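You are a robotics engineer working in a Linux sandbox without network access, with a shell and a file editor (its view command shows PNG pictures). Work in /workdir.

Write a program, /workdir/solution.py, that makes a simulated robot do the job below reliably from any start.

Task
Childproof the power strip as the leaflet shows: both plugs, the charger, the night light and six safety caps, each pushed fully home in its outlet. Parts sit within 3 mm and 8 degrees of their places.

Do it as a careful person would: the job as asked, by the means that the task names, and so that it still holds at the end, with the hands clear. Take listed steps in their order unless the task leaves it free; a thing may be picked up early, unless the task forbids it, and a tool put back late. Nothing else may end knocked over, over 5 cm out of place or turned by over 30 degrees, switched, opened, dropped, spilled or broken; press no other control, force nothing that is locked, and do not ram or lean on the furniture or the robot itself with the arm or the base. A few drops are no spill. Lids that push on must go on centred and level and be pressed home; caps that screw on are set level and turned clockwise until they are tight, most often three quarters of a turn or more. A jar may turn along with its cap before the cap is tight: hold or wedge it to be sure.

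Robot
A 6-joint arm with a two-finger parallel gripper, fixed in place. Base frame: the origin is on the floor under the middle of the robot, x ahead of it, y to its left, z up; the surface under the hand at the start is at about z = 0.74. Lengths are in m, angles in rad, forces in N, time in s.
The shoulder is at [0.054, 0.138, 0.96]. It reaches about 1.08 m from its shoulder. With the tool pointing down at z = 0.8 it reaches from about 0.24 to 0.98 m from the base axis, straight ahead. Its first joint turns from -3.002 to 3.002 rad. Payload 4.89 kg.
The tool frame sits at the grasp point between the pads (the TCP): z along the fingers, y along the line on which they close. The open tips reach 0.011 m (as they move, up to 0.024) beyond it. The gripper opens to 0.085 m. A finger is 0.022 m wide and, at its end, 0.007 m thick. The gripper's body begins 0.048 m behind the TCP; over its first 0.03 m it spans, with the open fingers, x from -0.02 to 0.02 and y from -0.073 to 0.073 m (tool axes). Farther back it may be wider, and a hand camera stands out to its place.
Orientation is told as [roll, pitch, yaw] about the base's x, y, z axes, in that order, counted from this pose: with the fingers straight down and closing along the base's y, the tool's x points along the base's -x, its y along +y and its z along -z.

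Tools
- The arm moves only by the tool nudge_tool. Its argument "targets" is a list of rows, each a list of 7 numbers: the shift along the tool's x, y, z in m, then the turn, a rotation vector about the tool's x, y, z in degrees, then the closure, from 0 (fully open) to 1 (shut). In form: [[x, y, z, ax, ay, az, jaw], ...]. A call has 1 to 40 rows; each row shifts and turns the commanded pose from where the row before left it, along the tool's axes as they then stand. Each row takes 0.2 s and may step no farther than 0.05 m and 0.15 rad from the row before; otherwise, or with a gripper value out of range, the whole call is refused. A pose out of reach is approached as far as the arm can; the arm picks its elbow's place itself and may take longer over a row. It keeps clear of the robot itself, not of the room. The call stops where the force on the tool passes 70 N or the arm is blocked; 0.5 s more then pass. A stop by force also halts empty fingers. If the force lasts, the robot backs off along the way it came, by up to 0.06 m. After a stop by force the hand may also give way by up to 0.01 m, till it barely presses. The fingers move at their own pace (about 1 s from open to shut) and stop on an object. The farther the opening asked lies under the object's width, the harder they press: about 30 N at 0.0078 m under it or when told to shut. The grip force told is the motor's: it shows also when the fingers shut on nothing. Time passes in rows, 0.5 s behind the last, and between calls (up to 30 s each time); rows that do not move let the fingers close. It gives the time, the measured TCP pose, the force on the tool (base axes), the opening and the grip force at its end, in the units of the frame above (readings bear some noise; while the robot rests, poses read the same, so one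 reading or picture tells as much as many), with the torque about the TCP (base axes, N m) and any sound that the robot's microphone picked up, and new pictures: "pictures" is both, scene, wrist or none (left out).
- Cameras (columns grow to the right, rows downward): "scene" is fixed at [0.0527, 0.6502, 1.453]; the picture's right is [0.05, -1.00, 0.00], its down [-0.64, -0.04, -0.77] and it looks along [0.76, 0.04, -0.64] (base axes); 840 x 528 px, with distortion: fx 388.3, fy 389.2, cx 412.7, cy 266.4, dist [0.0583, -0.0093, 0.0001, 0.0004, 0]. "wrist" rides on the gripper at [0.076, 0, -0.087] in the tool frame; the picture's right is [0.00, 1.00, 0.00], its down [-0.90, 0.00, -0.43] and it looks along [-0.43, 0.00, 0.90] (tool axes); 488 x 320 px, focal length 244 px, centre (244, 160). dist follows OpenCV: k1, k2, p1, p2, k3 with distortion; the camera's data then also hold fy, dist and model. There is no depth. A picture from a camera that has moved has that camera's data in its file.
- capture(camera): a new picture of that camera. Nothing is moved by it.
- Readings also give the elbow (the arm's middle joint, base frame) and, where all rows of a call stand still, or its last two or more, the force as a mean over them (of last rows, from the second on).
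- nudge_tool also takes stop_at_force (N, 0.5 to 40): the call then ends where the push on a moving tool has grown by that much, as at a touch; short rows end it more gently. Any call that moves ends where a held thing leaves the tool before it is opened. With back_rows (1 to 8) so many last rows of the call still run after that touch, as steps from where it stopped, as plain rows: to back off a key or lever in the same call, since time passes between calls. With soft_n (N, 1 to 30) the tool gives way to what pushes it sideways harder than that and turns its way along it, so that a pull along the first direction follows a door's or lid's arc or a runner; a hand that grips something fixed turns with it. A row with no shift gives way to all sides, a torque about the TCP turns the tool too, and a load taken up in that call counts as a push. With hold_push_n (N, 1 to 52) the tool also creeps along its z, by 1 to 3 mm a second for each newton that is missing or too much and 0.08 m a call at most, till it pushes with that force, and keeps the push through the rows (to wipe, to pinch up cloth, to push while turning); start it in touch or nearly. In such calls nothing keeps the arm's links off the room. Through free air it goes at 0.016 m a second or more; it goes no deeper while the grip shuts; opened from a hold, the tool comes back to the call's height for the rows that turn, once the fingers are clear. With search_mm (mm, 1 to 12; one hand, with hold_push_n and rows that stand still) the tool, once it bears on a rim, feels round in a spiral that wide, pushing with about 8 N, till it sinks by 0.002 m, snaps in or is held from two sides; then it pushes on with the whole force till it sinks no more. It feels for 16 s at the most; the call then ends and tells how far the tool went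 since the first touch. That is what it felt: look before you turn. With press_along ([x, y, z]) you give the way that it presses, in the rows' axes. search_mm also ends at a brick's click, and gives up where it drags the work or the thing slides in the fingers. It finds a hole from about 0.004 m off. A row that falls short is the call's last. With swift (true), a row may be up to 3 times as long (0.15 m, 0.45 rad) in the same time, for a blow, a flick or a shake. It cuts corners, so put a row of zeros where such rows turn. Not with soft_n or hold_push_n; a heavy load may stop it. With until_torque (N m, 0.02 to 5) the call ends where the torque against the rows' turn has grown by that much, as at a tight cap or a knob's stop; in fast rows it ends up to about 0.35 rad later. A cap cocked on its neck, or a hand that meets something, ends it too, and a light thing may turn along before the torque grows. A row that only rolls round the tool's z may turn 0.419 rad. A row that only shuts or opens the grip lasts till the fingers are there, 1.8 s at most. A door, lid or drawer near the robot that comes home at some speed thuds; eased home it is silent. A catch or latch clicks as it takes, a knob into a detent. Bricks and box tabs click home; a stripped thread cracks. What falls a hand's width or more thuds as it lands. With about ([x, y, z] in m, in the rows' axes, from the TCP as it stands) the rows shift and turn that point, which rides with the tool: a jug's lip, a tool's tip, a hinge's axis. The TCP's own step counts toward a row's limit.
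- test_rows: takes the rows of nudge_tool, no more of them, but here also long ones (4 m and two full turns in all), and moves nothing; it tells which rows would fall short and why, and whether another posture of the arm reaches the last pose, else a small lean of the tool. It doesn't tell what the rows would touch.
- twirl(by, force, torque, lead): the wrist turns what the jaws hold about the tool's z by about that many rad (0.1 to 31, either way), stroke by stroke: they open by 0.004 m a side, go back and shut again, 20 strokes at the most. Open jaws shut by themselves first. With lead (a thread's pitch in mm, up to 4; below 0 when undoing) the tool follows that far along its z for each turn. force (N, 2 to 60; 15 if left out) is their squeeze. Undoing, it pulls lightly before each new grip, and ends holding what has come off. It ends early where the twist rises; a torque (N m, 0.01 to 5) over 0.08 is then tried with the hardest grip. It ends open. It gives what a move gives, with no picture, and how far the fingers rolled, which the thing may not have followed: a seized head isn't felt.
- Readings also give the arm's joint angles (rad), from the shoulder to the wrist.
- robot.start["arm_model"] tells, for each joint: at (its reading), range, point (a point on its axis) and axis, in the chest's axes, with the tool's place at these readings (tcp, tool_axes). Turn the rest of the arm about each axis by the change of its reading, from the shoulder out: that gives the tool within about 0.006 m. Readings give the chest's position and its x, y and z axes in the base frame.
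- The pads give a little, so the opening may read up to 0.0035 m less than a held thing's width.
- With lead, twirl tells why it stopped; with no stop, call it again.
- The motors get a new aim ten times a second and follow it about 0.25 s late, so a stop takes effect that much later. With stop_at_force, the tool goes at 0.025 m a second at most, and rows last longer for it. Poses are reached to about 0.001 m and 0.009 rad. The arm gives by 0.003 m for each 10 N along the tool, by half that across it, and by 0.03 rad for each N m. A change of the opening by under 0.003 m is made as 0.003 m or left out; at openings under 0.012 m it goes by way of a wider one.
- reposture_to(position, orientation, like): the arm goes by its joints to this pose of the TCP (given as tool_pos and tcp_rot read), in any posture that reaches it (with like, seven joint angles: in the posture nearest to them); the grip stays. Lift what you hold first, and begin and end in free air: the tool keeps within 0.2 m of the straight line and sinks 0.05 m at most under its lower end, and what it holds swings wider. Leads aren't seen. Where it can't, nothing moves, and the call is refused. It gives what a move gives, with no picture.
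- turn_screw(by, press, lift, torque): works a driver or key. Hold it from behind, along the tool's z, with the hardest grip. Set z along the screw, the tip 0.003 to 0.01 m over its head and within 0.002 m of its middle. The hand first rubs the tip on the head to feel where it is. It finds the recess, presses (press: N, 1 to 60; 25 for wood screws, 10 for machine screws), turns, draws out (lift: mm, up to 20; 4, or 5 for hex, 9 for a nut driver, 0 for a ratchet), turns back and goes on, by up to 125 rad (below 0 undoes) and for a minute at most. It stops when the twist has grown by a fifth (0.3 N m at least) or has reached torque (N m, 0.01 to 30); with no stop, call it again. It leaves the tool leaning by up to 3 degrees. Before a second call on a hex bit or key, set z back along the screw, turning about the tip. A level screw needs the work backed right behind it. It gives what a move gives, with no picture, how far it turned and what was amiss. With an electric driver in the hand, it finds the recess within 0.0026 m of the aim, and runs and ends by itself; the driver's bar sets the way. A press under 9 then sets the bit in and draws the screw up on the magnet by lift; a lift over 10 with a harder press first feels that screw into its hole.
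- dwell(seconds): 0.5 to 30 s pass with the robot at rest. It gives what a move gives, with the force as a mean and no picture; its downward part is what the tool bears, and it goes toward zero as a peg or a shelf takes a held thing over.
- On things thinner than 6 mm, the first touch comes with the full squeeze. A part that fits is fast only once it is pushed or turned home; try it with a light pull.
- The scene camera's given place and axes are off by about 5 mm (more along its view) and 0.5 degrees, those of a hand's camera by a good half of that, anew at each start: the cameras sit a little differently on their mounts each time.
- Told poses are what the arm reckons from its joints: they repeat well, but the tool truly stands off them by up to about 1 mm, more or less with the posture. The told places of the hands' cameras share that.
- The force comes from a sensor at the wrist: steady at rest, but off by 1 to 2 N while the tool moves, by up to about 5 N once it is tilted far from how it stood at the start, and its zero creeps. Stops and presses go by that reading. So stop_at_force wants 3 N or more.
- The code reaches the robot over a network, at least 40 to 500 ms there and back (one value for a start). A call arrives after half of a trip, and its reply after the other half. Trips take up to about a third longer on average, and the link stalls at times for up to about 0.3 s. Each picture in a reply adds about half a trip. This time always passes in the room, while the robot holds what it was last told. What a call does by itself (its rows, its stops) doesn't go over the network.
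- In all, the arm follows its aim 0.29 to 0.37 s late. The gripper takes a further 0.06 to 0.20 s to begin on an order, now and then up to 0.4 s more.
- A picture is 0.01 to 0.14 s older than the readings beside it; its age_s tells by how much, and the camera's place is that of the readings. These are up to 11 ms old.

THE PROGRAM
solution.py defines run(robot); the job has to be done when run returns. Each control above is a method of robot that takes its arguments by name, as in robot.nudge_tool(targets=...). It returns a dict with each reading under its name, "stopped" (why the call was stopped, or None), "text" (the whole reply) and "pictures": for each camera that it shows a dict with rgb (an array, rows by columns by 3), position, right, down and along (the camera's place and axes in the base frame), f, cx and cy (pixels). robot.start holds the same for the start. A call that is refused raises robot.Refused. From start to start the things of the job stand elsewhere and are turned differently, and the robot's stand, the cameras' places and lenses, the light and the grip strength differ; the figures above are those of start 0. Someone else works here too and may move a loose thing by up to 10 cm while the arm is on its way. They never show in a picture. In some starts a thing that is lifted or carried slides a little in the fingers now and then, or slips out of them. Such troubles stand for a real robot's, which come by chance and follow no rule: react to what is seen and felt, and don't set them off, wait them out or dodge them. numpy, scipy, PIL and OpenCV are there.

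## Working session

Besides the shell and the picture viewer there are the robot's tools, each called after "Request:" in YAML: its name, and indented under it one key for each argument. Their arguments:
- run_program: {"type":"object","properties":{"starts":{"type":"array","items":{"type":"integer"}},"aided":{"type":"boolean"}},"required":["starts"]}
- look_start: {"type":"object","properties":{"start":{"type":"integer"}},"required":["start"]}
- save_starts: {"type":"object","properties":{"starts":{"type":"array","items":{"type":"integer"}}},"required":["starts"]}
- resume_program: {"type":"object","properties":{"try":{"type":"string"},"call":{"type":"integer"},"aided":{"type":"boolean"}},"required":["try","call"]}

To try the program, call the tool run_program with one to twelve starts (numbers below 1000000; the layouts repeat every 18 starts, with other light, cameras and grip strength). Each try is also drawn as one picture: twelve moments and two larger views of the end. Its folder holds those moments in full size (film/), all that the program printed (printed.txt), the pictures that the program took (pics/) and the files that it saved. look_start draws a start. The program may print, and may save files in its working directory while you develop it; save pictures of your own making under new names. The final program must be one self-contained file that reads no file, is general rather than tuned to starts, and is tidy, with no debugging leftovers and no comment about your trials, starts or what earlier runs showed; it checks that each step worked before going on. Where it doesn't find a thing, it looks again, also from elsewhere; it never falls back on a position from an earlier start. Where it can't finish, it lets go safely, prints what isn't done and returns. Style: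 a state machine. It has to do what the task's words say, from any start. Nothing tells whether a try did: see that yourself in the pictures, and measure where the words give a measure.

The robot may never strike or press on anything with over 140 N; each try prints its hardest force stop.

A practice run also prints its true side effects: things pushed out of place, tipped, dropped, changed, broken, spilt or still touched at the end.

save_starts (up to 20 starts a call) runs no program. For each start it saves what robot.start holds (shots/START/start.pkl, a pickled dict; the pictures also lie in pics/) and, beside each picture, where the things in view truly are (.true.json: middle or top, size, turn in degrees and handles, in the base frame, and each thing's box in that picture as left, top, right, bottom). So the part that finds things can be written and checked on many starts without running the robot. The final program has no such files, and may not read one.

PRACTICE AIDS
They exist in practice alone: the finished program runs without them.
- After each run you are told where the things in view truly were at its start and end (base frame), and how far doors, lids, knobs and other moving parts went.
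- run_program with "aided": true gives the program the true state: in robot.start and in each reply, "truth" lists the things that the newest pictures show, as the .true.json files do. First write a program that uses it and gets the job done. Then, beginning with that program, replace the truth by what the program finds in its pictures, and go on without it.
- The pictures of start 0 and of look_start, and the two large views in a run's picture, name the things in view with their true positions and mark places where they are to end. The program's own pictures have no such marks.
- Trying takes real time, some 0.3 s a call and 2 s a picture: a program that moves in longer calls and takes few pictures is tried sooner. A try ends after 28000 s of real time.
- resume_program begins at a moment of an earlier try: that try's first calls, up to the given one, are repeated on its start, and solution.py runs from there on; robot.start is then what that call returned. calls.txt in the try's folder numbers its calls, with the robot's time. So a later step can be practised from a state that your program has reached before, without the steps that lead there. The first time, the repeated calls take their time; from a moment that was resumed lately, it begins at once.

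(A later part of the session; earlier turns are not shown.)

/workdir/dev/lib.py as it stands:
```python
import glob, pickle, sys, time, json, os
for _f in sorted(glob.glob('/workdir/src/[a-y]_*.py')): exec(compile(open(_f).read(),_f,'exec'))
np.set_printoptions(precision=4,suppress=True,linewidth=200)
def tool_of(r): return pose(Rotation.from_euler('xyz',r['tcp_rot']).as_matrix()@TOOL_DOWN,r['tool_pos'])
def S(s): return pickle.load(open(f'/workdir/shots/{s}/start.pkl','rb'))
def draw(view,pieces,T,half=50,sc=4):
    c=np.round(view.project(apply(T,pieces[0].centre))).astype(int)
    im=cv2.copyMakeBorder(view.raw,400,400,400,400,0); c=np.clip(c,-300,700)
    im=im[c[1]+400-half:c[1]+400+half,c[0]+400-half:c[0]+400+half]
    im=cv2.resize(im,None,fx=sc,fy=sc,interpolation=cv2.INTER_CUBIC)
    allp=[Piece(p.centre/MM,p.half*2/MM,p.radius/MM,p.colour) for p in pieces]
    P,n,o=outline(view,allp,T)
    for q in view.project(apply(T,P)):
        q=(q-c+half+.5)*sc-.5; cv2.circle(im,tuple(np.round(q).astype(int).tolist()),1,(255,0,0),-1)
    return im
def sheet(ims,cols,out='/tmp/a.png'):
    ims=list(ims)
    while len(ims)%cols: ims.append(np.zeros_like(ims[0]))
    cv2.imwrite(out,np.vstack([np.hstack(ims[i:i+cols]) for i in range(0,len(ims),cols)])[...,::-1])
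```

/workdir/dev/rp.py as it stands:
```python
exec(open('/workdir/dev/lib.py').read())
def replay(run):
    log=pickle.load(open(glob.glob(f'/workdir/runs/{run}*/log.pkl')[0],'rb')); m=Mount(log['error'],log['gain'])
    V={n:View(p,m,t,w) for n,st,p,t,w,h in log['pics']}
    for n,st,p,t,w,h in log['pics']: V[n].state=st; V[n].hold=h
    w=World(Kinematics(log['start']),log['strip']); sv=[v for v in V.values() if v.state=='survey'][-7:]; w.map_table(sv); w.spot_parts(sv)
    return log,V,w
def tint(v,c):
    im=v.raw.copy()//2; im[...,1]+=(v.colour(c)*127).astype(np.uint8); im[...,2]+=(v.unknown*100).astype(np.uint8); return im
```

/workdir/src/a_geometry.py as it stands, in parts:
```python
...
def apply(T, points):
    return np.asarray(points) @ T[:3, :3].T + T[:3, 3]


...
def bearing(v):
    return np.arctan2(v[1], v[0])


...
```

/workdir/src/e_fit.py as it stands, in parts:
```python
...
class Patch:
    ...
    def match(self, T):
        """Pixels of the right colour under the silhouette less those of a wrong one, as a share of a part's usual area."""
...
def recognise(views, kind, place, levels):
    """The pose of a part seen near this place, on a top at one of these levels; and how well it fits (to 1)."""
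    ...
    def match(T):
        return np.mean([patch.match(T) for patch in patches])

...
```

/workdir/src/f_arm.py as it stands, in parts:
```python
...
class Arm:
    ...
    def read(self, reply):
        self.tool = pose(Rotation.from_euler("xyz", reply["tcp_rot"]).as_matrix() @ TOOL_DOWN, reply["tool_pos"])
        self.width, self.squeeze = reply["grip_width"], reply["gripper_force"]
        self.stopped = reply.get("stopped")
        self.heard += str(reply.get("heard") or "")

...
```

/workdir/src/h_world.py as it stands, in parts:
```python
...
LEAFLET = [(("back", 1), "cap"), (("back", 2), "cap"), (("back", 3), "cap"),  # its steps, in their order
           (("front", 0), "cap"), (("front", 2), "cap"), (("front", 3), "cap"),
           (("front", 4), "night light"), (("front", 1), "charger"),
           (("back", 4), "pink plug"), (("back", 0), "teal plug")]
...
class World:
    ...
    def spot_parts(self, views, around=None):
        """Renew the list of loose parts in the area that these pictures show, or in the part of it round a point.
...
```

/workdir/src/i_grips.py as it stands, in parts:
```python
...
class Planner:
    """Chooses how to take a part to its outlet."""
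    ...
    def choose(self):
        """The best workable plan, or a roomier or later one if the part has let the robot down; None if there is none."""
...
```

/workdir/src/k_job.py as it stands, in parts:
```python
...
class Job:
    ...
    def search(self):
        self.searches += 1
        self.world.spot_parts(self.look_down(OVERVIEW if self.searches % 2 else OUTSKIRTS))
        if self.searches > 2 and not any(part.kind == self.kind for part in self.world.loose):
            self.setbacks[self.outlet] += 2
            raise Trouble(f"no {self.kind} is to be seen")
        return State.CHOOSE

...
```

Request:
run_program:
  starts: [14,2,19,21,23,25]
  aided: true

```text
start 14: the program ran to its end; ended at 998 s after 494 calls; force stops 0; side effects: none; picture: runs/016_start14/film.png
truly, at the start (base frame, m): safety cap middle [0.423, 0.369, 0.755], turned 40.0 degrees; safety cap middle [0.508, 0.362, 0.755], turned 2.0 degrees; safety cap middle [0.658, 0.257, 0.755], turned 167.0 degrees; safety cap middle [0.69, 0.539, 0.755], turned 125.0 degrees; safety cap middle [0.596, 0.683, 0.755], turned 83.0 degrees; safety cap middle [0.336, 0.528, 0.755], turned 171.0 degrees; phone charger middle [0.829, 0.097, 0.754], turned -4.0 degrees; night light middle [0.956, 0.038, 0.758], turned -48.0 degrees; baby monitor plug middle [0.597, 0.604, 0.749], turned -131.0 degrees; sound machine plug middle [1.047, 0.252, 0.749], turned 27.0 degrees; cap holder middle [0.527, 0.543, 0.75], turned -40.0 degrees
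truly, at the end (base frame, m): safety cap middle [0.637, 0.397, 0.771], turned -44.0 degrees; safety cap middle [0.797, 0.319, 0.771], turned -44.0 degrees; safety cap middle [0.757, 0.359, 0.771], turned 135.0 degrees; safety cap middle [0.718, 0.398, 0.771], turned 135.0 degrees; safety cap middle [0.716, 0.317, 0.771], turned 135.0 degrees; safety cap middle [0.756, 0.278, 0.771], turned 135.0 degrees; phone charger middle [0.677, 0.357, 0.781], turned 135.0 degrees; night light middle [0.796, 0.238, 0.787], turned 136.0 degrees; baby monitor plug middle [0.678, 0.438, 0.784], turned 136.0 degrees; sound machine plug middle [0.894, -0.071, 0.749], turned 149.0 degrees
#402 plan: no grip is found on the pink plug
#406 plan: no grip is found on the pink plug
#410 plan: no grip is found on the pink plug
#428 plan: no grip is found on the pink plug
#446 plan: no grip is found on the pink plug
#494 Not done: pink plug in the back row, outlet 5
SETBACKS 5 stagings 10 snaps 9

start 2: the program ran to its end; ended at 1110 s after 529 calls; force stops 0; side effects: none; picture: runs/016_start2/film.png
truly, at the start (base frame, m): safety cap middle [0.367, 0.619, 0.755], turned -104.0 degrees; safety cap middle [0.578, 0.569, 0.751], turned 50.0 degrees; safety cap middle [0.562, 0.441, 0.755], turned -67.0 degrees; safety cap middle [0.626, 0.801, 0.755], turned 116.0 degrees; safety cap middle [0.502, 0.467, 0.755], turned 118.0 degrees; safety cap middle [0.697, 0.314, 0.755], turned 23.0 degrees; phone charger middle [0.809, 0.258, 0.754], turned -60.0 degrees; night light middle [0.859, 0.143, 0.758], turned -89.0 degrees; baby monitor plug middle [0.692, 0.659, 0.749], turned -114.0 degrees; sound machine plug middle [1.02, 0.282, 0.749], turned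 54.0 degrees
truly, at the end (base frame, m): safety cap middle [0.716, 0.459, 0.771], turned -45.0 degrees; safety cap middle [0.756, 0.419, 0.771], turned 135.0 degrees; safety cap middle [0.718, 0.54, 0.771], turned -45.0 degrees; safety cap middle [0.637, 0.538, 0.771], turned 135.0 degrees; safety cap middle [0.797, 0.46, 0.771], turned 134.0 degrees; safety cap middle [0.757, 0.5, 0.771], turned -45.0 degrees; phone charger middle [0.677, 0.499, 0.781], turned 135.0 degrees; night light middle [0.796, 0.38, 0.787], turned 135.0 degrees; baby monitor plug middle [0.678, 0.579, 0.784], turned 135.0 degrees; sound machine plug middle [0.933, 0.131, 0.749], turned 129.0 degrees; cap holder middle [0.52, 0.661, 0.75], turned -45.0 degrees
#37 pick: the fingers met something on the way to the cap
#223 insert: the night light's blades don't find the slots
#245 insert: the night light's blades don't find the slots
#452 plan: no grip is found on the pink plug
#456 plan: no grip is found on the pink plug
#460 plan: no grip is found on the pink plug
#478 plan: no grip is found on the pink plug
#496 plan: no grip is found on the pink plug
#529 Not done: pink plug in the back row, outlet 5
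SETBACKS 8 stagings 9 snaps 9

start 19: the program ran to its end; ended at 828 s after 452 calls; force stops 0; side effects: none; picture: runs/016_start19/film.png
truly, at the start (base frame, m): safety cap middle [0.47, 0.684, 0.755], turned -107.0 degrees; safety cap middle [0.248, 0.495, 0.755], turned -134.0 degrees; safety cap middle [0.551, 0.364, 0.755], turned 124.0 degrees; safety cap middle [0.485, 0.774, 0.755], turned 47.0 degrees; safety cap middle [0.443, 0.325, 0.755], turned 27.0 degrees; safety cap middle [0.722, 0.548, 0.755], turned 49.0 degrees; phone charger middle [0.822, 0.202, 0.754], turned -14.0 degrees; night light middle [0.859, 0.296, 0.758], turned -52.0 degrees; baby monitor plug middle [0.519, 0.644, 0.749], turned -129.0 degrees; sound machine plug middle [0.947, 0.236, 0.749], turned 63.0 degrees; cap holder middle [0.414, 0.626, 0.75], turned -45.0 degrees; baby monitor cord middle [0.492, 0.765, 0.743]
truly, at the end (base frame, m): safety cap middle [0.531, 0.503, 0.771], turned -45.0 degrees; safety cap middle [0.61, 0.424, 0.771], turned 135.0 degrees; safety cap middle [0.651, 0.465, 0.771], turned 135.0 degrees; safety cap middle [0.65, 0.384, 0.771], turned -45.0 degrees; safety cap middle [0.691, 0.425, 0.771], turned -45.0 degrees; safety cap middle [0.612, 0.504, 0.771], turned 135.0 degrees; phone charger middle [0.571, 0.463, 0.781], turned 135.0 degrees; night light middle [0.69, 0.344, 0.787], turned 135.0 degrees; baby monitor plug middle [0.572, 0.544, 0.784], turned 135.0 degrees; sound machine plug middle [0.731, 0.386, 0.784], turned 135.0 degrees; cap holder middle [0.414, 0.626, 0.75], turned -45.0 degrees
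#452 All ten outlets are filled as the leaflet shows.
SETBACKS 0 stagings 8 snaps 10

start 21: the program ran to its end; ended at 938 s after 495 calls; force stops 0; side effects: none; picture: runs/016_start21/film.png
truly, at the start (base frame, m): safety cap middle [0.483, 0.42, 0.755], turned 107.0 degrees; safety cap middle [0.895, 0.493, 0.755], turned 149.0 degrees; safety cap middle [0.804, 0.582, 0.755], turned -49.0 degrees; safety cap middle [0.451, 0.63, 0.755], turned 29.0 degrees; safety cap middle [0.684, 0.413, 0.755], turned -138.0 degrees; safety cap middle [0.669, 0.621, 0.755], turned 138.0 degrees; phone charger middle [0.928, 0.207, 0.754], turned -45.0 degrees; night light middle [0.858, 0.129, 0.758], turned -82.0 degrees; baby monitor plug middle [0.726, 0.655, 0.749], turned -98.0 degrees; sound machine plug middle [1.058, 0.32, 0.749], turned 39.0 degrees
truly, at the end (base frame, m): safety cap middle [0.787, 0.388, 0.771], turned 135.0 degrees; safety cap middle [0.788, 0.469, 0.771], turned 135.0 degrees; safety cap middle [0.868, 0.39, 0.771], turned -45.0 degrees; safety cap middle [0.827, 0.349, 0.771], turned -45.0 degrees; safety cap middle [0.828, 0.429, 0.771], turned -45.0 degrees; safety cap middle [0.708, 0.467, 0.771], turned 135.0 degrees; phone charger middle [0.748, 0.428, 0.781], turned 135.0 degrees; night light middle [0.866, 0.309, 0.787], turned 135.0 degrees; baby monitor plug middle [0.749, 0.509, 0.784], turned 135.0 degrees; sound machine plug middle [0.984, -0.024, 0.749], turned 171.0 degrees; cap holder middle [0.59, 0.59, 0.75], turned -45.0 degrees
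#394 plan: no grip is found on the pink plug
#398 plan: no grip is found on the pink plug
#402 plan: no grip is found on the pink plug
#420 plan: no grip is found on the pink plug
#438 plan: no grip is found on the pink plug
#495 Not done: pink plug in the back row, outlet 5
SETBACKS 5 stagings 9 snaps 9

start 23: the program ran to its end; ended at 1062 s after 490 calls; force stops 0; side effects: none; picture: runs/016_start23/film.png
truly, at the start (base frame, m): safety cap middle [0.345, 0.697, 0.751], turned 16.0 degrees; safety cap middle [0.587, 0.329, 0.755], turned 111.0 degrees; safety cap middle [0.325, 0.427, 0.755], turned -122.0 degrees; safety cap middle [0.487, 0.824, 0.755], turned 24.0 degrees; safety cap middle [0.53, 0.384, 0.755], turned 77.0 degrees; safety cap middle [0.456, 0.424, 0.755], turned 138.0 degrees; phone charger middle [0.645, 0.241, 0.754], turned -9.0 degrees; night light middle [0.684, 0.167, 0.758], turned -37.0 degrees; baby monitor plug middle [0.488, 0.733, 0.749], turned -142.0 degrees; sound machine plug middle [0.874, 0.259, 0.749], turned 47.0 degrees
truly, at the end (base frame, m): safety cap middle [0.61, 0.424, 0.771], turned -45.0 degrees; safety cap middle [0.651, 0.465, 0.771], turned 135.0 degrees; safety cap middle [0.531, 0.503, 0.771], turned -45.0 degrees; safety cap middle [0.65, 0.384, 0.771], turned -45.0 degrees; safety cap middle [0.612, 0.504, 0.771], turned 135.0 degrees; safety cap middle [0.691, 0.425, 0.771], turned 135.0 degrees; phone charger middle [0.571, 0.463, 0.781], turned 135.0 degrees; night light middle [0.689, 0.344, 0.787], turned -45.0 degrees; baby monitor plug middle [0.572, 0.544, 0.784], turned 135.0 degrees; sound machine plug middle [0.684, 0.397, 0.787], turned 85.0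 degrees; cap holder middle [0.432, 0.628, 0.75], turned -54.0 degrees; sound machine cord middle [0.817, 0.356, 0.764]
#356 press: a move fell short: stopped in row 2: the held thing left the tool; the commanded pose is now the measured one
#384 press: the pink plug stands -2.0 mm proud
#399 insert: the pink plug's blades don't find the slots
#400 recover: a move fell short: stopped in row 27: the held thing left the tool; the commanded pose is now the measured one
#430 insert: the pink plug's blades don't find the slots
#490 Not done: pink plug in the back row, outlet 5
SETBACKS 5 stagings 5 snaps 10

start 25: the program ran to its end; ended at 853 s after 442 calls; force stops 0; side effects: none; picture: runs/016_start25/film.png
truly, at the start (base frame, m): safety cap middle [0.431, 0.414, 0.755], turned -135.0 degrees; safety cap middle [0.55, 0.358, 0.755], turned -40.0 degrees; safety cap middle [0.596, 0.281, 0.755], turned 38.0 degrees; safety cap middle [0.39, 0.341, 0.755], turned 17.0 degrees; safety cap middle [0.557, 0.798, 0.754], turned 90.0 degrees; safety cap middle [0.348, 0.406, 0.755], turned -141.0 degrees; phone charger middle [0.904, 0.116, 0.754], turned -5.0 degrees; night light middle [0.854, -0.017, 0.758], turned -31.0 degrees; baby monitor plug middle [0.596, 0.63, 0.749], turned -153.0 degrees; sound machine plug middle [1.007, 0.145, 0.749], turned 57.0 degrees
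truly, at the end (base frame, m): safety cap middle [0.797, 0.319, 0.771], turned 135.0 degrees; safety cap middle [0.757, 0.359, 0.771], turned -45.0 degrees; safety cap middle [0.718, 0.398, 0.771], turned -45.0 degrees; safety cap middle [0.637, 0.397, 0.771], turned -45.0 degrees; safety cap middle [0.756, 0.278, 0.771], turned -45.0 degrees; safety cap middle [0.716, 0.317, 0.771], turned 135.0 degrees; phone charger middle [0.677, 0.357, 0.781], turned -45.0 degrees; night light middle [0.796, 0.238, 0.787], turned 135.0 degrees; baby monitor plug middle [0.678, 0.438, 0.784], turned 135.0 degrees; sound machine plug middle [0.837, 0.279, 0.784], turned 135.0 degrees; cap holder middle [0.521, 0.524, 0.75], turned -29.0 degrees
#442 All ten outlets are filled as the leaflet shows.
SETBACKS 0 stagings 7 snaps 10
```

```bash
cd /workdir && for s in 14 19 25 23; do echo == $s; awk '/choose \(.back., 4/{f=1} /choose \(.back., 0/{f=0} f' runs/016_start$s/detail.txt | grep "recognise\|plan \|F9\|F22\|fing\|^[a-z]" | sed 's/recognise pink plug/rec/; s/plan final//' | cut -c1-110 | head -$([ $s = 23 ] && echo 26 || echo 9); done; grep -A1 "F9" runs/016_start2/detail.txt | sed -n 19,26p | cut -c1-300
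cat > /tmp/t.py <<'E'
exec(open('/workdir/dev/rp.py').read())
import re
ims=[]
for run in ('016_start14','016_start19','016_start25'):
  log,V,w=replay(run); k=0
  for line in open(f'/workdir/runs/{run}/detail.txt'):
    m=re.match(r'\s+#(\d+) recognise pink plug',line)
    if m and k<4: ims.append(V[int(m[1])].raw); k+=1
sheet(ims,4)
E
python3 /tmp/t.py
```

```text
== 14
   #258 rec n2 share 0.88 at [1.042 0.263 0.749] tilt 90.0 err [0.2 0.5 0.3] yaw -1.0 truetilt 90
[526s #258-258 cpu1.6]  False sq False w26 m-1.34 tilt 30>30 to [ 0.852 -0.009  0.749]
   #274 rec n2 share 0.82 at [0.844 0.003 0.75 ] tilt 90.0 err [0.1 0.1 0.6] yaw -0.2 truetilt 90
[564s #274-274 cpu1.2]  False sq True w26 m1.01 tilt 0>0 to [ 0.856 -0.05   0.749]
   #289 rec n2 share 0.80 at [ 0.848 -0.042  0.749] tilt 90.0 err [0.6 0.5 0.3] yaw 0.6 truetilt 90
[596s #289-289 cpu1.1]  False sq True w26 m1.01 tilt 0>0 to [ 0.896 -0.089  0.749]
   #305 rec n2 share 0.80 at [ 0.888 -0.081  0.749] tilt 90.0 err [ 0.8 -0.1  0.2] yaw 0.6 truetilt 90
[624s #305-305 cpu1.2]  False sq True w26 m1.01 tilt 0>0 to [ 0.935 -0.129  0.749]
   #321 rec n2 share 0.83 at [ 0.928 -0.116  0.75 ] tilt 90.0 err [0.7 0.2 0.9] yaw -0.1 truetilt 90
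== 19
   #259 rec n2 share 0.89 at [0.938 0.242 0.749] tilt 90.0 err [ 1.3  0.5 -0.2] yaw 0.2 truetilt 90
[478s #259-259 cpu1.9]  False sq True w26 m0.98 tilt 10>10 to [0.792 0.093 0.749]
   #276 rec n2 share 0.81 at [0.774 0.087 0.749] tilt 90.0 err [ 0.5  0.5 -0.2] yaw 0.5 truetilt 90
[512s #276-276 cpu1.8]  False sq True w26 m1.01 tilt 0>0 to [0.748 0.054 0.749]
   #293 rec n2 share 0.83 at [0.739 0.056 0.749] tilt 90.0 err [0.2 1.2 0. ] yaw 0.1 truetilt 90
[545s #293-293 cpu1.9]  False sq True w26 m1.01 tilt 0>0 to [0.792 0.014 0.749]
   #310 rec n2 share 0.77 at [0.781 0.011 0.749] tilt 90.0 err [0.5 1.1 0.1] yaw -0.5 truetilt 90
[572s #310-310 cpu1.7]  False sq True w26 m1.01 tilt 0>0 to [0.831 0.053 0.749]
   #327 rec n2 share 0.83 at [0.82  0.051 0.749] tilt 90.0 err [0.7 1.2 0.2] yaw -0.2 truetilt 90
== 25
   #276 rec n2 share 0.78 at [0.997 0.152 0.749] tilt 90.0 err [-0.2  0.3 -0.2] yaw 0.2 truetilt 90
[532s #276-276 cpu1.9]  False sq True w26 m0.88 tilt 20>20 to [ 0.876 -0.108  0.748]
   #292 rec n2 share 0.78 at [ 0.867 -0.108  0.749] tilt 90.0 err [-0.4 -0.6 -0.4] yaw 0.2 truetilt 90
[566s #292-292 cpu1.6]  False sq True w26 m1.01 tilt 0>0 to [ 0.919 -0.068  0.748]
   #308 rec n2 share 0.85 at [ 0.908 -0.075  0.749] tilt 90.0 err [-0.8  1.2 -0.4] yaw 0.1 truetilt 90
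[598s #308-308 cpu1.6]  False sq True w26 m1.01 tilt 0>0 to [ 0.935 -0.127  0.748]
   #324 rec n2 share 0.84 at [ 0.926 -0.126  0.748] tilt 90.0 err [-0.5  0.4 -0.6] yaw 0.1 truetilt 90
[624s #324-324 cpu1.6]  False sq True w26 m1.01 tilt 0>0 to [ 0.797 -0.028  0.748]
   #341 rec n2 share 0.80 at [ 0.778 -0.016  0.749] tilt 90.0 err [-0.4  0.8 -0.1] yaw -0.1 truetilt 90
== 23
   #265 rec n2 share 0.72 at [0.865 0.267 0.749] tilt 90.0 err [0.2 0.2 0.4] yaw -0.6 truetilt 90
[538s #265-265 cpu2.3]  False sq True w26 m1.01 tilt 0>0 to [0.794 0.095 0.749]
   #281 rec n2 share 0.86 at [0.775 0.103 0.749] tilt 90.0 err [-0.4  1.   0.4] yaw -0.0 truetilt 90
[576s #281-281 cpu2.0]  False sq True w26 m1.01 tilt 0>0 to [0.731 0.076 0.749]
   #297 rec n2 share 0.85 at [0.72  0.077 0.749] tilt 90.0 err [0.2 0.7 0.4] yaw 0.7 truetilt 90
[612s #297-297 cpu2.1]  False sq True w26 m1.01 tilt 0>0 to [0.688 0.077 0.749]
   #313 rec n2 share 0.78 at [0.681 0.082 0.749] tilt 90.0 err [-0.5  1.1  0. ] yaw 0.0 truetilt 90
[640s #313-313 cpu2.0]  False sq True w26 m1.01 tilt 0>0 to [0.645 0.08  0.749]
   #329 rec n2 share 0.78 at [0.644 0.081 0.749] tilt 90.0 err [-0.6  0.5  0. ] yaw 1.4 truetilt 90
[667s #329-329 cpu0.3]  True sq True w26 m0.27 tilt 65>25 to [0.731 0.386 0.772]
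     #342 F9 tips [ -0.7  -0.2 -10.4] f[1.7, 0.2, 0.5] w26.0  stopped in row 3: it sank and bears again, or is
     #343 F22 tips [ -0.4  -0.3 -15.9] f[0.3, -0.8, 19.6] w26.0 snap 
     #352 FNone fing [ 0.3 -1.6  9.8] f[3.4, -2.0, 0.7] w13.7  stopped in row 4: force; 
     #353 F5 fing [-0.4 -0.3  8.1] f[4.2, -3.0, 3.8] w14.1  
     #354 F38 fing [ 1.2  0.3 -0.3] f[-2.2, -7.9, 37.5] w15.1  
     #355 F5 fing [0.9 0.4 0.2] f[5.1, -4.0, 5.8] w11.5  
     #356 FNone fing [ 0.4 -1.1 11.7] f[2.5, -2.6, -3.7] w14.1  stopped in row 2: the held thing left the tool
press: a move fell short: stopped in row 2: the held thing left the tool; e is now the measured one
   #361 rec n2 share 0.68 at [0.72  0.398 0.786] tilt 90.0 err [-1.9  3.   1.3] yaw -82.1 truetilt 2
[736s #361-361 cpu0.2]  True sq True w18 m0.95 tilt 55>35 to [0.731 0.386 0.772]
     #370 F9 tips [  1.6  -3.3 -23.8] f[2.3, -0.6, 4.7] w18.1  
     #371 F22 tips [  1.8  -3.3 -23.8] f[-2.0, -3.4, 21.8] w17.6  
     #380 FNone fing [-0.6 -0.3 -1.9] f[0.7, 0.4, 0.0] w13.7  stopped in row 7: force; 
     #381 F5 fing [-0.5 -0.3 -2. ] f[-1.1, -0.4, 5.6] w13.7  
     #382 F38 fing [ 0.1 -0.8 -2.3] f[-4.0, -2.1, 36.0] w9.2  
     #383 F5 fing [-0.2 -0.4 -2. ] f[-0.2, -0.4, 5.1] w13.2  
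     #223 F9 tips [ 0.2  1.3 -0.3] f[-1.8, -1.3, 7.9] w38.1  
        mean force: [0.61, -0.7, 8.18] | the tool went since the first touch: [0.0006, 0.0009, -0.0011]
--
     #245 F9 tips [ 0.6  0.3 -0.2] f[2.0, 1.4, 9.2] w38.1  
        mean force: [0.55, -1.09, 8.2] | the tool went since the first touch: [-0.0003, -0.0011, -0.0002]
--
     #264 F9 tips [ -0.2  -0.4 -10.4] f[0.8, -0.4, 1.5] w38.1  stopped in row 3: it sank and bears again, or is held from two sides; e i
        mean force: [-0.1, -1.47, 5.51] | the tool went since the first touch: [-0.0001, 0.0003, -0.0054]
```

View /tmp/a.png

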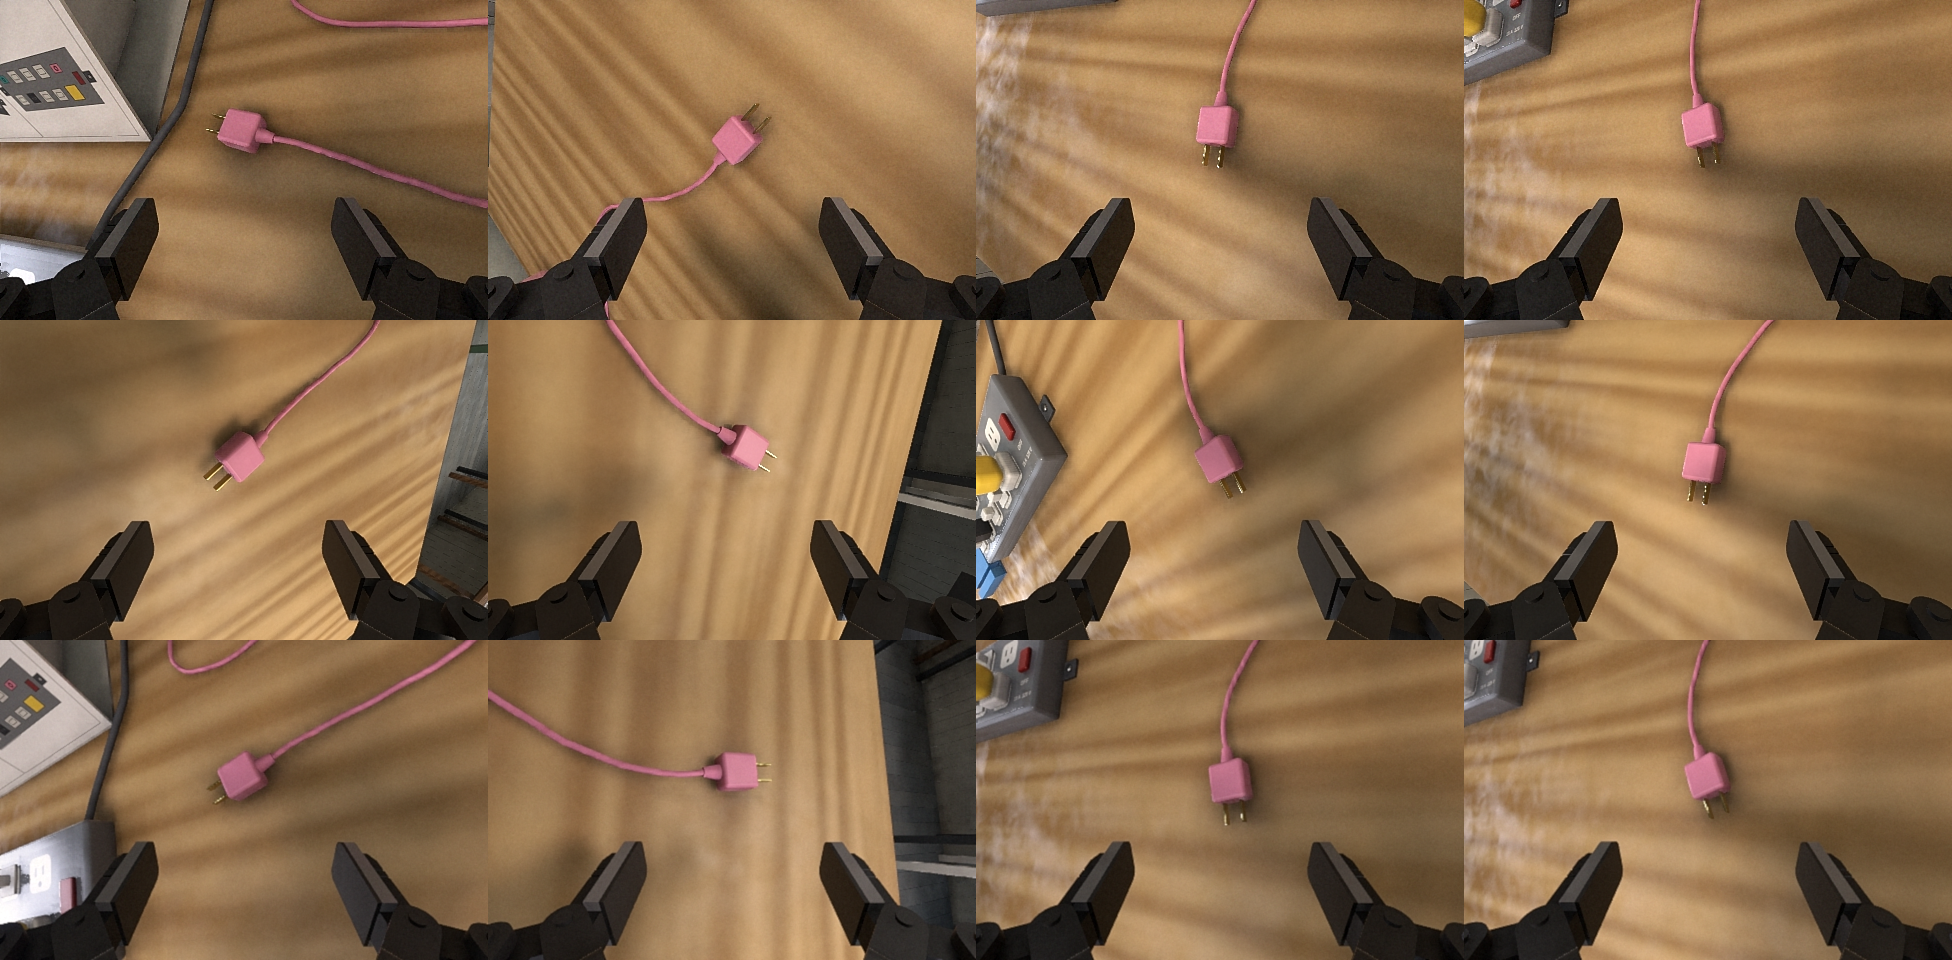

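```bash
cd /workdir && cat > /tmp/t.py <<'E'
exec(open('/workdir/dev/rp.py').read())
import re
for run in ('016_start14','016_start19','016_start25','016_start23'):
  log,V,w=replay(run)
  w.home={o:k for o,k in LEAFLET[:8]}; w.loose=[p for p in w.loose if 'plug' in p.kind]
  loc=[n for n in V if V[n].state=='locate']; k=0; tried=(); print(run)
  for line in open(f'/workdir/runs/{run}/detail.txt'):
    m=re.match(r'\s+#(\d+) recognise pink plug n2 share \S+ at \[(.*?)\]',line)
    if m:
        n=int(m[1]); vs=[V[k] for k in loc if k<=n][-2:]
        w.loose=[p for p in w.loose if p.kind!='pink plug']
        w.spot_parts(vs,np.array(m[2].split(),float)); part=[p for p in w.loose if p.kind=='pink plug'][0]; part.tried=tried
        T,sh=recognise(vs,'pink plug',part.place,[w.floor]); part.pose=T; part.place=apply(T,[0,0,.014])
        pl=Planner(w,part,('back',4),vs[-1].tool); p=pl.choose(); tried+=(p.goal[:3,3],)
        print(n,part.place.round(3),round(np.degrees(bearing(-T[:3,2]))),'fromdev',round(np.degrees(bearing(part.place-pl.device))),'d',round(np.linalg.norm(part.place-pl.device),2),'goal',p.final,apply(p.goal,[0,0,.014]).round(3),round(np.degrees(bearing(-p.goal[:3,2]))))
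        k+=1
        if k>4 or p.final: break
E
python3 /tmp/t.py
```

```text
016_start14
258 [1.048 0.251 0.749] 116 fromdev -177 d 0.23 goal False [0.856 0.003 0.749] -105
274 [0.855 0.011 0.75 ] -143 fromdev -149 d 0.49 goal False [ 0.856 -0.036  0.749] -90
289 [ 0.857 -0.031  0.749] -127 fromdev -145 d 0.51 goal False [ 0.896 -0.076  0.749] -90
305 [ 0.895 -0.069  0.749] -121 fromdev -139 d 0.51 goal False [ 0.935 -0.116  0.749] -90
321 [ 0.935 -0.104  0.75 ] -118 fromdev -133 d 0.5 goal False [ 0.936 -0.076  0.749] -75
016_start19
259 [0.95  0.236 0.749] 153 fromdev -141 d 0.24 goal False [0.79  0.11  0.749] -90
276 [0.787 0.092 0.749] -157 fromdev -140 d 0.46 goal False [0.75  0.07  0.749] -105
293 [0.75  0.064 0.749] -143 fromdev -140 d 0.51 goal False [0.79  0.03  0.749] -90
310 [0.79  0.022 0.749] -132 fromdev -133 d 0.51 goal False [ 0.83  -0.009  0.749] -90
327 [0.83  0.061 0.749] -135 fromdev -133 d 0.45 goal False [0.83  0.07  0.749] -90
016_start25
276 [1.008 0.144 0.749] 147 fromdev -146 d 0.24 goal False [ 0.915 -0.056  0.748] -75
292 [ 0.876 -0.097  0.749] -130 fromdev -132 d 0.5 goal False [ 0.875 -0.096  0.748] -90
308 [ 0.916 -0.063  0.749] -126 fromdev -131 d 0.45 goal False [ 0.935 -0.115  0.748] -90
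324 [ 0.932 -0.114  0.748] -115 fromdev -125 d 0.48 goal False [ 0.796 -0.016  0.748] -90
341 [ 0.79  -0.009  0.749] -152 fromdev -146 d 0.5 goal False [ 0.955 -0.175  0.748] -75
016_start23
265 [0.876 0.258 0.749] 136 fromdev -155 d 0.23 goal False [0.789 0.11  0.749] -90
281 [0.787 0.11  0.749] -152 fromdev -141 d 0.39 goal False [0.73  0.09  0.749] -105
297 [0.732 0.085 0.749] -148 fromdev -143 d 0.45 goal False [0.69  0.09  0.749] -120
313 [0.692 0.09  0.749] -143 fromdev -146 d 0.47 goal False [0.65  0.09  0.749] -135
329 [0.654 0.091 0.749] -137 fromdev -149 d 0.51 goal True [0.731 0.386 0.786] -180
```

```bash
cd /workdir && cat > dev/ins.py <<'E'
import re,sys,glob
for f in sorted(glob.glob(f'/workdir/runs/{sys.argv[1]}*/detail.txt')):
    L=open(f).read().split('\n'); calls={int(l.split()[0]):float(l.split()[1]) for l in open(f.replace('detail','calls')) if l[0].isdigit()}
    out=[]; kind=''
    for i,l in enumerate(L):
        m=re.search(r"choose \(.*?\) \('(\w+)",l)
        if m: kind=m[1][:2]
        m=re.match(r'\s+#(\d+) F9 tips \[(.*?)\]',l)
        if m:
            n=int(m[1]); t=list(map(float,m[2].split())); w=re.search(r'first touch: \[(.*?)\]',L[i+1]); w=[round(float(x)*1000,1) for x in w[1].split(',')] if w else None
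            nxt=' '.join(L[i+2:i+9]); sn='S' if re.search(r'F22.{60,75}snap',nxt) else '-'
            pr=re.search(r'F5 fing \[(.*?)\]',nxt)
            out.append(f"{kind}({t[0]:.1f},{t[1]:.1f},{t[2]:.0f}) {calls[n]-calls[n-1]:.0f}s{sn}{pr[1].split()[2] if pr else ''}")
    print(f.split('/')[-2],re.findall(r'pick w\S+ F(\S+)',' '.join(L))[1],' '.join(out))
E
python3 dev/ins.py 016; python3 dev/ins.py 015_start1;  grep -B5 "F9 tips \[ 0.[26]  [01].3 -0.[23]" runs/016_start2/detail.txt | grep "recog\|plan\|pick" | cut -c1-140; grep "recognise night" runs/016_start2/detail.txt; sed -n 8,16p runs/016_start2/detail.txt | cut -c1-140
```

```text
016_start14 38.5 ca(-0.3,0.1,-13) 6s-0.4 ca(-0.1,-0.2,-13) 8s-0.3 ca(-0.6,-0.1,-14) 8s-0.4 ca(-0.5,-0.2,-13) 10s-0.3 ca(-0.9,-0.0,-13) 7s-0.4 ca(-0.5,-0.0,-14) 7s-0.5 ni(-0.8,-0.1,-11) 4s--0.1 ch(-1.2,-0.3,-10) 3s-0.4 te(-0.4,-0.0,-10) 4s-0.5
016_start19 43.8 ca(-0.8,-0.8,-13) 3s-0.4 ca(0.0,-0.1,-13) 8s-0.6 ca(0.4,-0.7,-13) 6s-0.6 ca(-0.9,-0.4,-9) 5s-0.6 ca(0.2,-0.7,-13) 8s-0.6 ca(0.3,-0.6,-13) 8s-0.7 ni(-0.2,-0.9,-11) 5s-0.2 ch(-0.1,-1.2,-11) 5s-0.5 pi(0.0,-0.5,-9) 3s-0.4 te(-0.4,1.1,-9) 4s-0.8
016_start2 23.1 ca(-1.2,-0.6,-13) 8s-0.5 ca(0.1,-0.2,-13) 6s-0.3 ca(-0.6,-0.5,-13) 8s-0.6 ca(-0.2,0.6,-13) 8s-0.4 ca(0.1,-0.1,-14) 7s-0.4 ca(0.5,0.3,-14) 3s-0.5 ni(0.2,1.3,-0) 18s- ni(0.6,0.3,-0) 18s- ni(-0.2,-0.4,-10) 4s-0.4 ch(0.3,-0.7,-11) 4s-0.3 te(-0.4,0.1,-10) 4s-0.2
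016_start21 36.8 ca(-0.4,-0.0,-13) 6s-0.3 ca(-0.3,-0.6,-13) 6s-0.3 ca(-0.0,0.1,-13) 6s-0.4 ca(-0.5,-0.2,-12) 10s-0.4 ca(-0.7,-0.6,-13) 6s-0.3 ca(-0.4,-0.4,-13) 7s-0.6 ni(-0.3,-0.5,-10) 4s-0.1 ch(0.2,-0.4,-11) 4s-0.1 te(-1.0,-0.8,-10) 4s-0.3
016_start23 25.8 ca(0.1,-0.0,-13) 6s-0.2 ca(-0.1,-0.2,-13) 6s-0.3 ca(-0.2,-0.1,-13) 6s-0.3 ca(-0.4,-0.7,-14) 4s-0.2 ca(0.7,-1.1,-13) 12s-0.3 ca(0.6,-0.1,-14) 19s-0.5 ni(0.7,0.4,-11) 4s--0. ch(0.6,-0.3,-11) 4s--0. pi(-0.7,-0.2,-10) 4s-8.1 pi(1.6,-3.3,-24) 19s--2. pi(2.5,-0.1,2) 18s- pi(-1.8,-0.2,-5) 18s- te(1.2,-0.3,-9) 4s-0.
016_start25 26.9 ca(0.1,-0.3,-13) 8s-0.2 ca(-1.7,0.2,-13) 3s-0.3 ca(0.0,-0.5,-13) 13s-0. ca(0.0,-0.1,-13) 6s-0.3 ca(0.2,-0.2,-13) 18s-0.2 ca(-0.2,0.5,-13) 3s-0.2 ni(-0.2,-0.9,-11) 5s--0.1 ch(0.1,-1.4,-10) 5s-0.3 pi(0.2,1.0,-8) 6s-5.5 te(0.9,-0.2,-9) 3s-0.3
015_start1 30.0 ni(0.2,0.4,1) 17s- ch(0.1,-0.1,-10) 4s-0.
[420s #214-214 cpu0.2] plan final True sq True w38 m1.04 tilt 45>45 to [0.797 0.38  0.772]
     #217 refine pick share 0.76 tips moved 3.5 turn 0.5
[432s #214-220 cpu0.1] pick w38.1 F22.9
[484s #234-234 cpu0.1] plan final True sq True w38 m1.04 tilt 45>45 to [0.797 0.38  0.772]
     #237 refine pick share 0.78 tips moved 2.3 turn 0.5
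[499s #234-241 cpu0.1] pick w38.1 F23.6
   #214 recognise night light n2 share 0.85 at [0.875 0.144 0.759] tilt 90.2 err [0.6 0.8 0.5] yaw 0.2 truetilt 90
   #234 recognise night light n2 share 0.84 at [0.877 0.144 0.759] tilt 90.3 err [ 0.9 -0.2  0.7] yaw -0.1 truetilt 90
   #256 recognise night light n2 share 0.76 at [0.878 0.143 0.759] tilt 90.4 err [1.5 0.3 0.7] yaw 0.1 truetilt 90
[54s #28-28 cpu0.0] choose ('back', 1) ('cap', array([0.585, 0.565, 0.759]), 0.83) loose 10
   #33 recognise cap n2 share 0.84 at [0.579 0.568 0.753] tilt 54.9 err [ 0.7 -0.4  1.5] yaw 1.0 truetilt 52
[63s #28-33 cpu0.9] locate 
[63s #33-33 cpu0.2] plan final True sq True w22 m0.22 tilt 15>40 to [0.719 0.54  0.772]
     #36 refine pick share 0.88 tips moved 1.1 turn 0.7
     #37 FNone fing [-87.8 -75.9 -13.6] f[-0.1, -0.4, 1.7] w36.4  stopped in row 4: force; 
[73s #33-37 cpu0.1] pick w36.4 F0.0
pick: the fingers met something on the way to the cap
[73s #37-37 cpu0.0] recover 
```

```bash
cd /workdir && ls && cat mk.sh && wc -l src/*.py dev/*.py
```

```text
__pycache__
dev
mk.sh
pics
runs
shots
solution.py
src
start0
#!/bin/bash
cd /workdir; cat src/[a-y]_*.py "$@" > solution.py; python3 -m py_compile solution.py && wc -l solution.py
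    89 src/a_geometry.py
    60 src/b_kin.py
   121 src/c_shapes.py
   243 src/d_view.py
   157 src/e_fit.py
    80 src/f_arm.py
   118 src/g_space.py
   190 src/h_world.py
   218 src/i_grips.py
   359 src/k_job.py
    28 dev/armA.py
    66 dev/ba0.py
    20 dev/ba1.py
    19 dev/col.py
    11 dev/crop.py
    78 dev/dbg.py
    29 dev/dims.py
    17 dev/h_roll.py
    18 dev/hand.py
    14 dev/ins.py
    19 dev/lib.py
    21 dev/maptest.py
    11 dev/mont.py
    37 dev/plantest.py
    21 dev/plate.py
    12 dev/refit_old.py
     9 dev/rp.py
    17 dev/sv.py
    56 dev/t1.py
    12 dev/t2.py
    22 dev/t3.py
    24 dev/t4.py
    45 dev/t5.py
    60 dev/t6.py
    16 dev/t7.py
  2317 total
```

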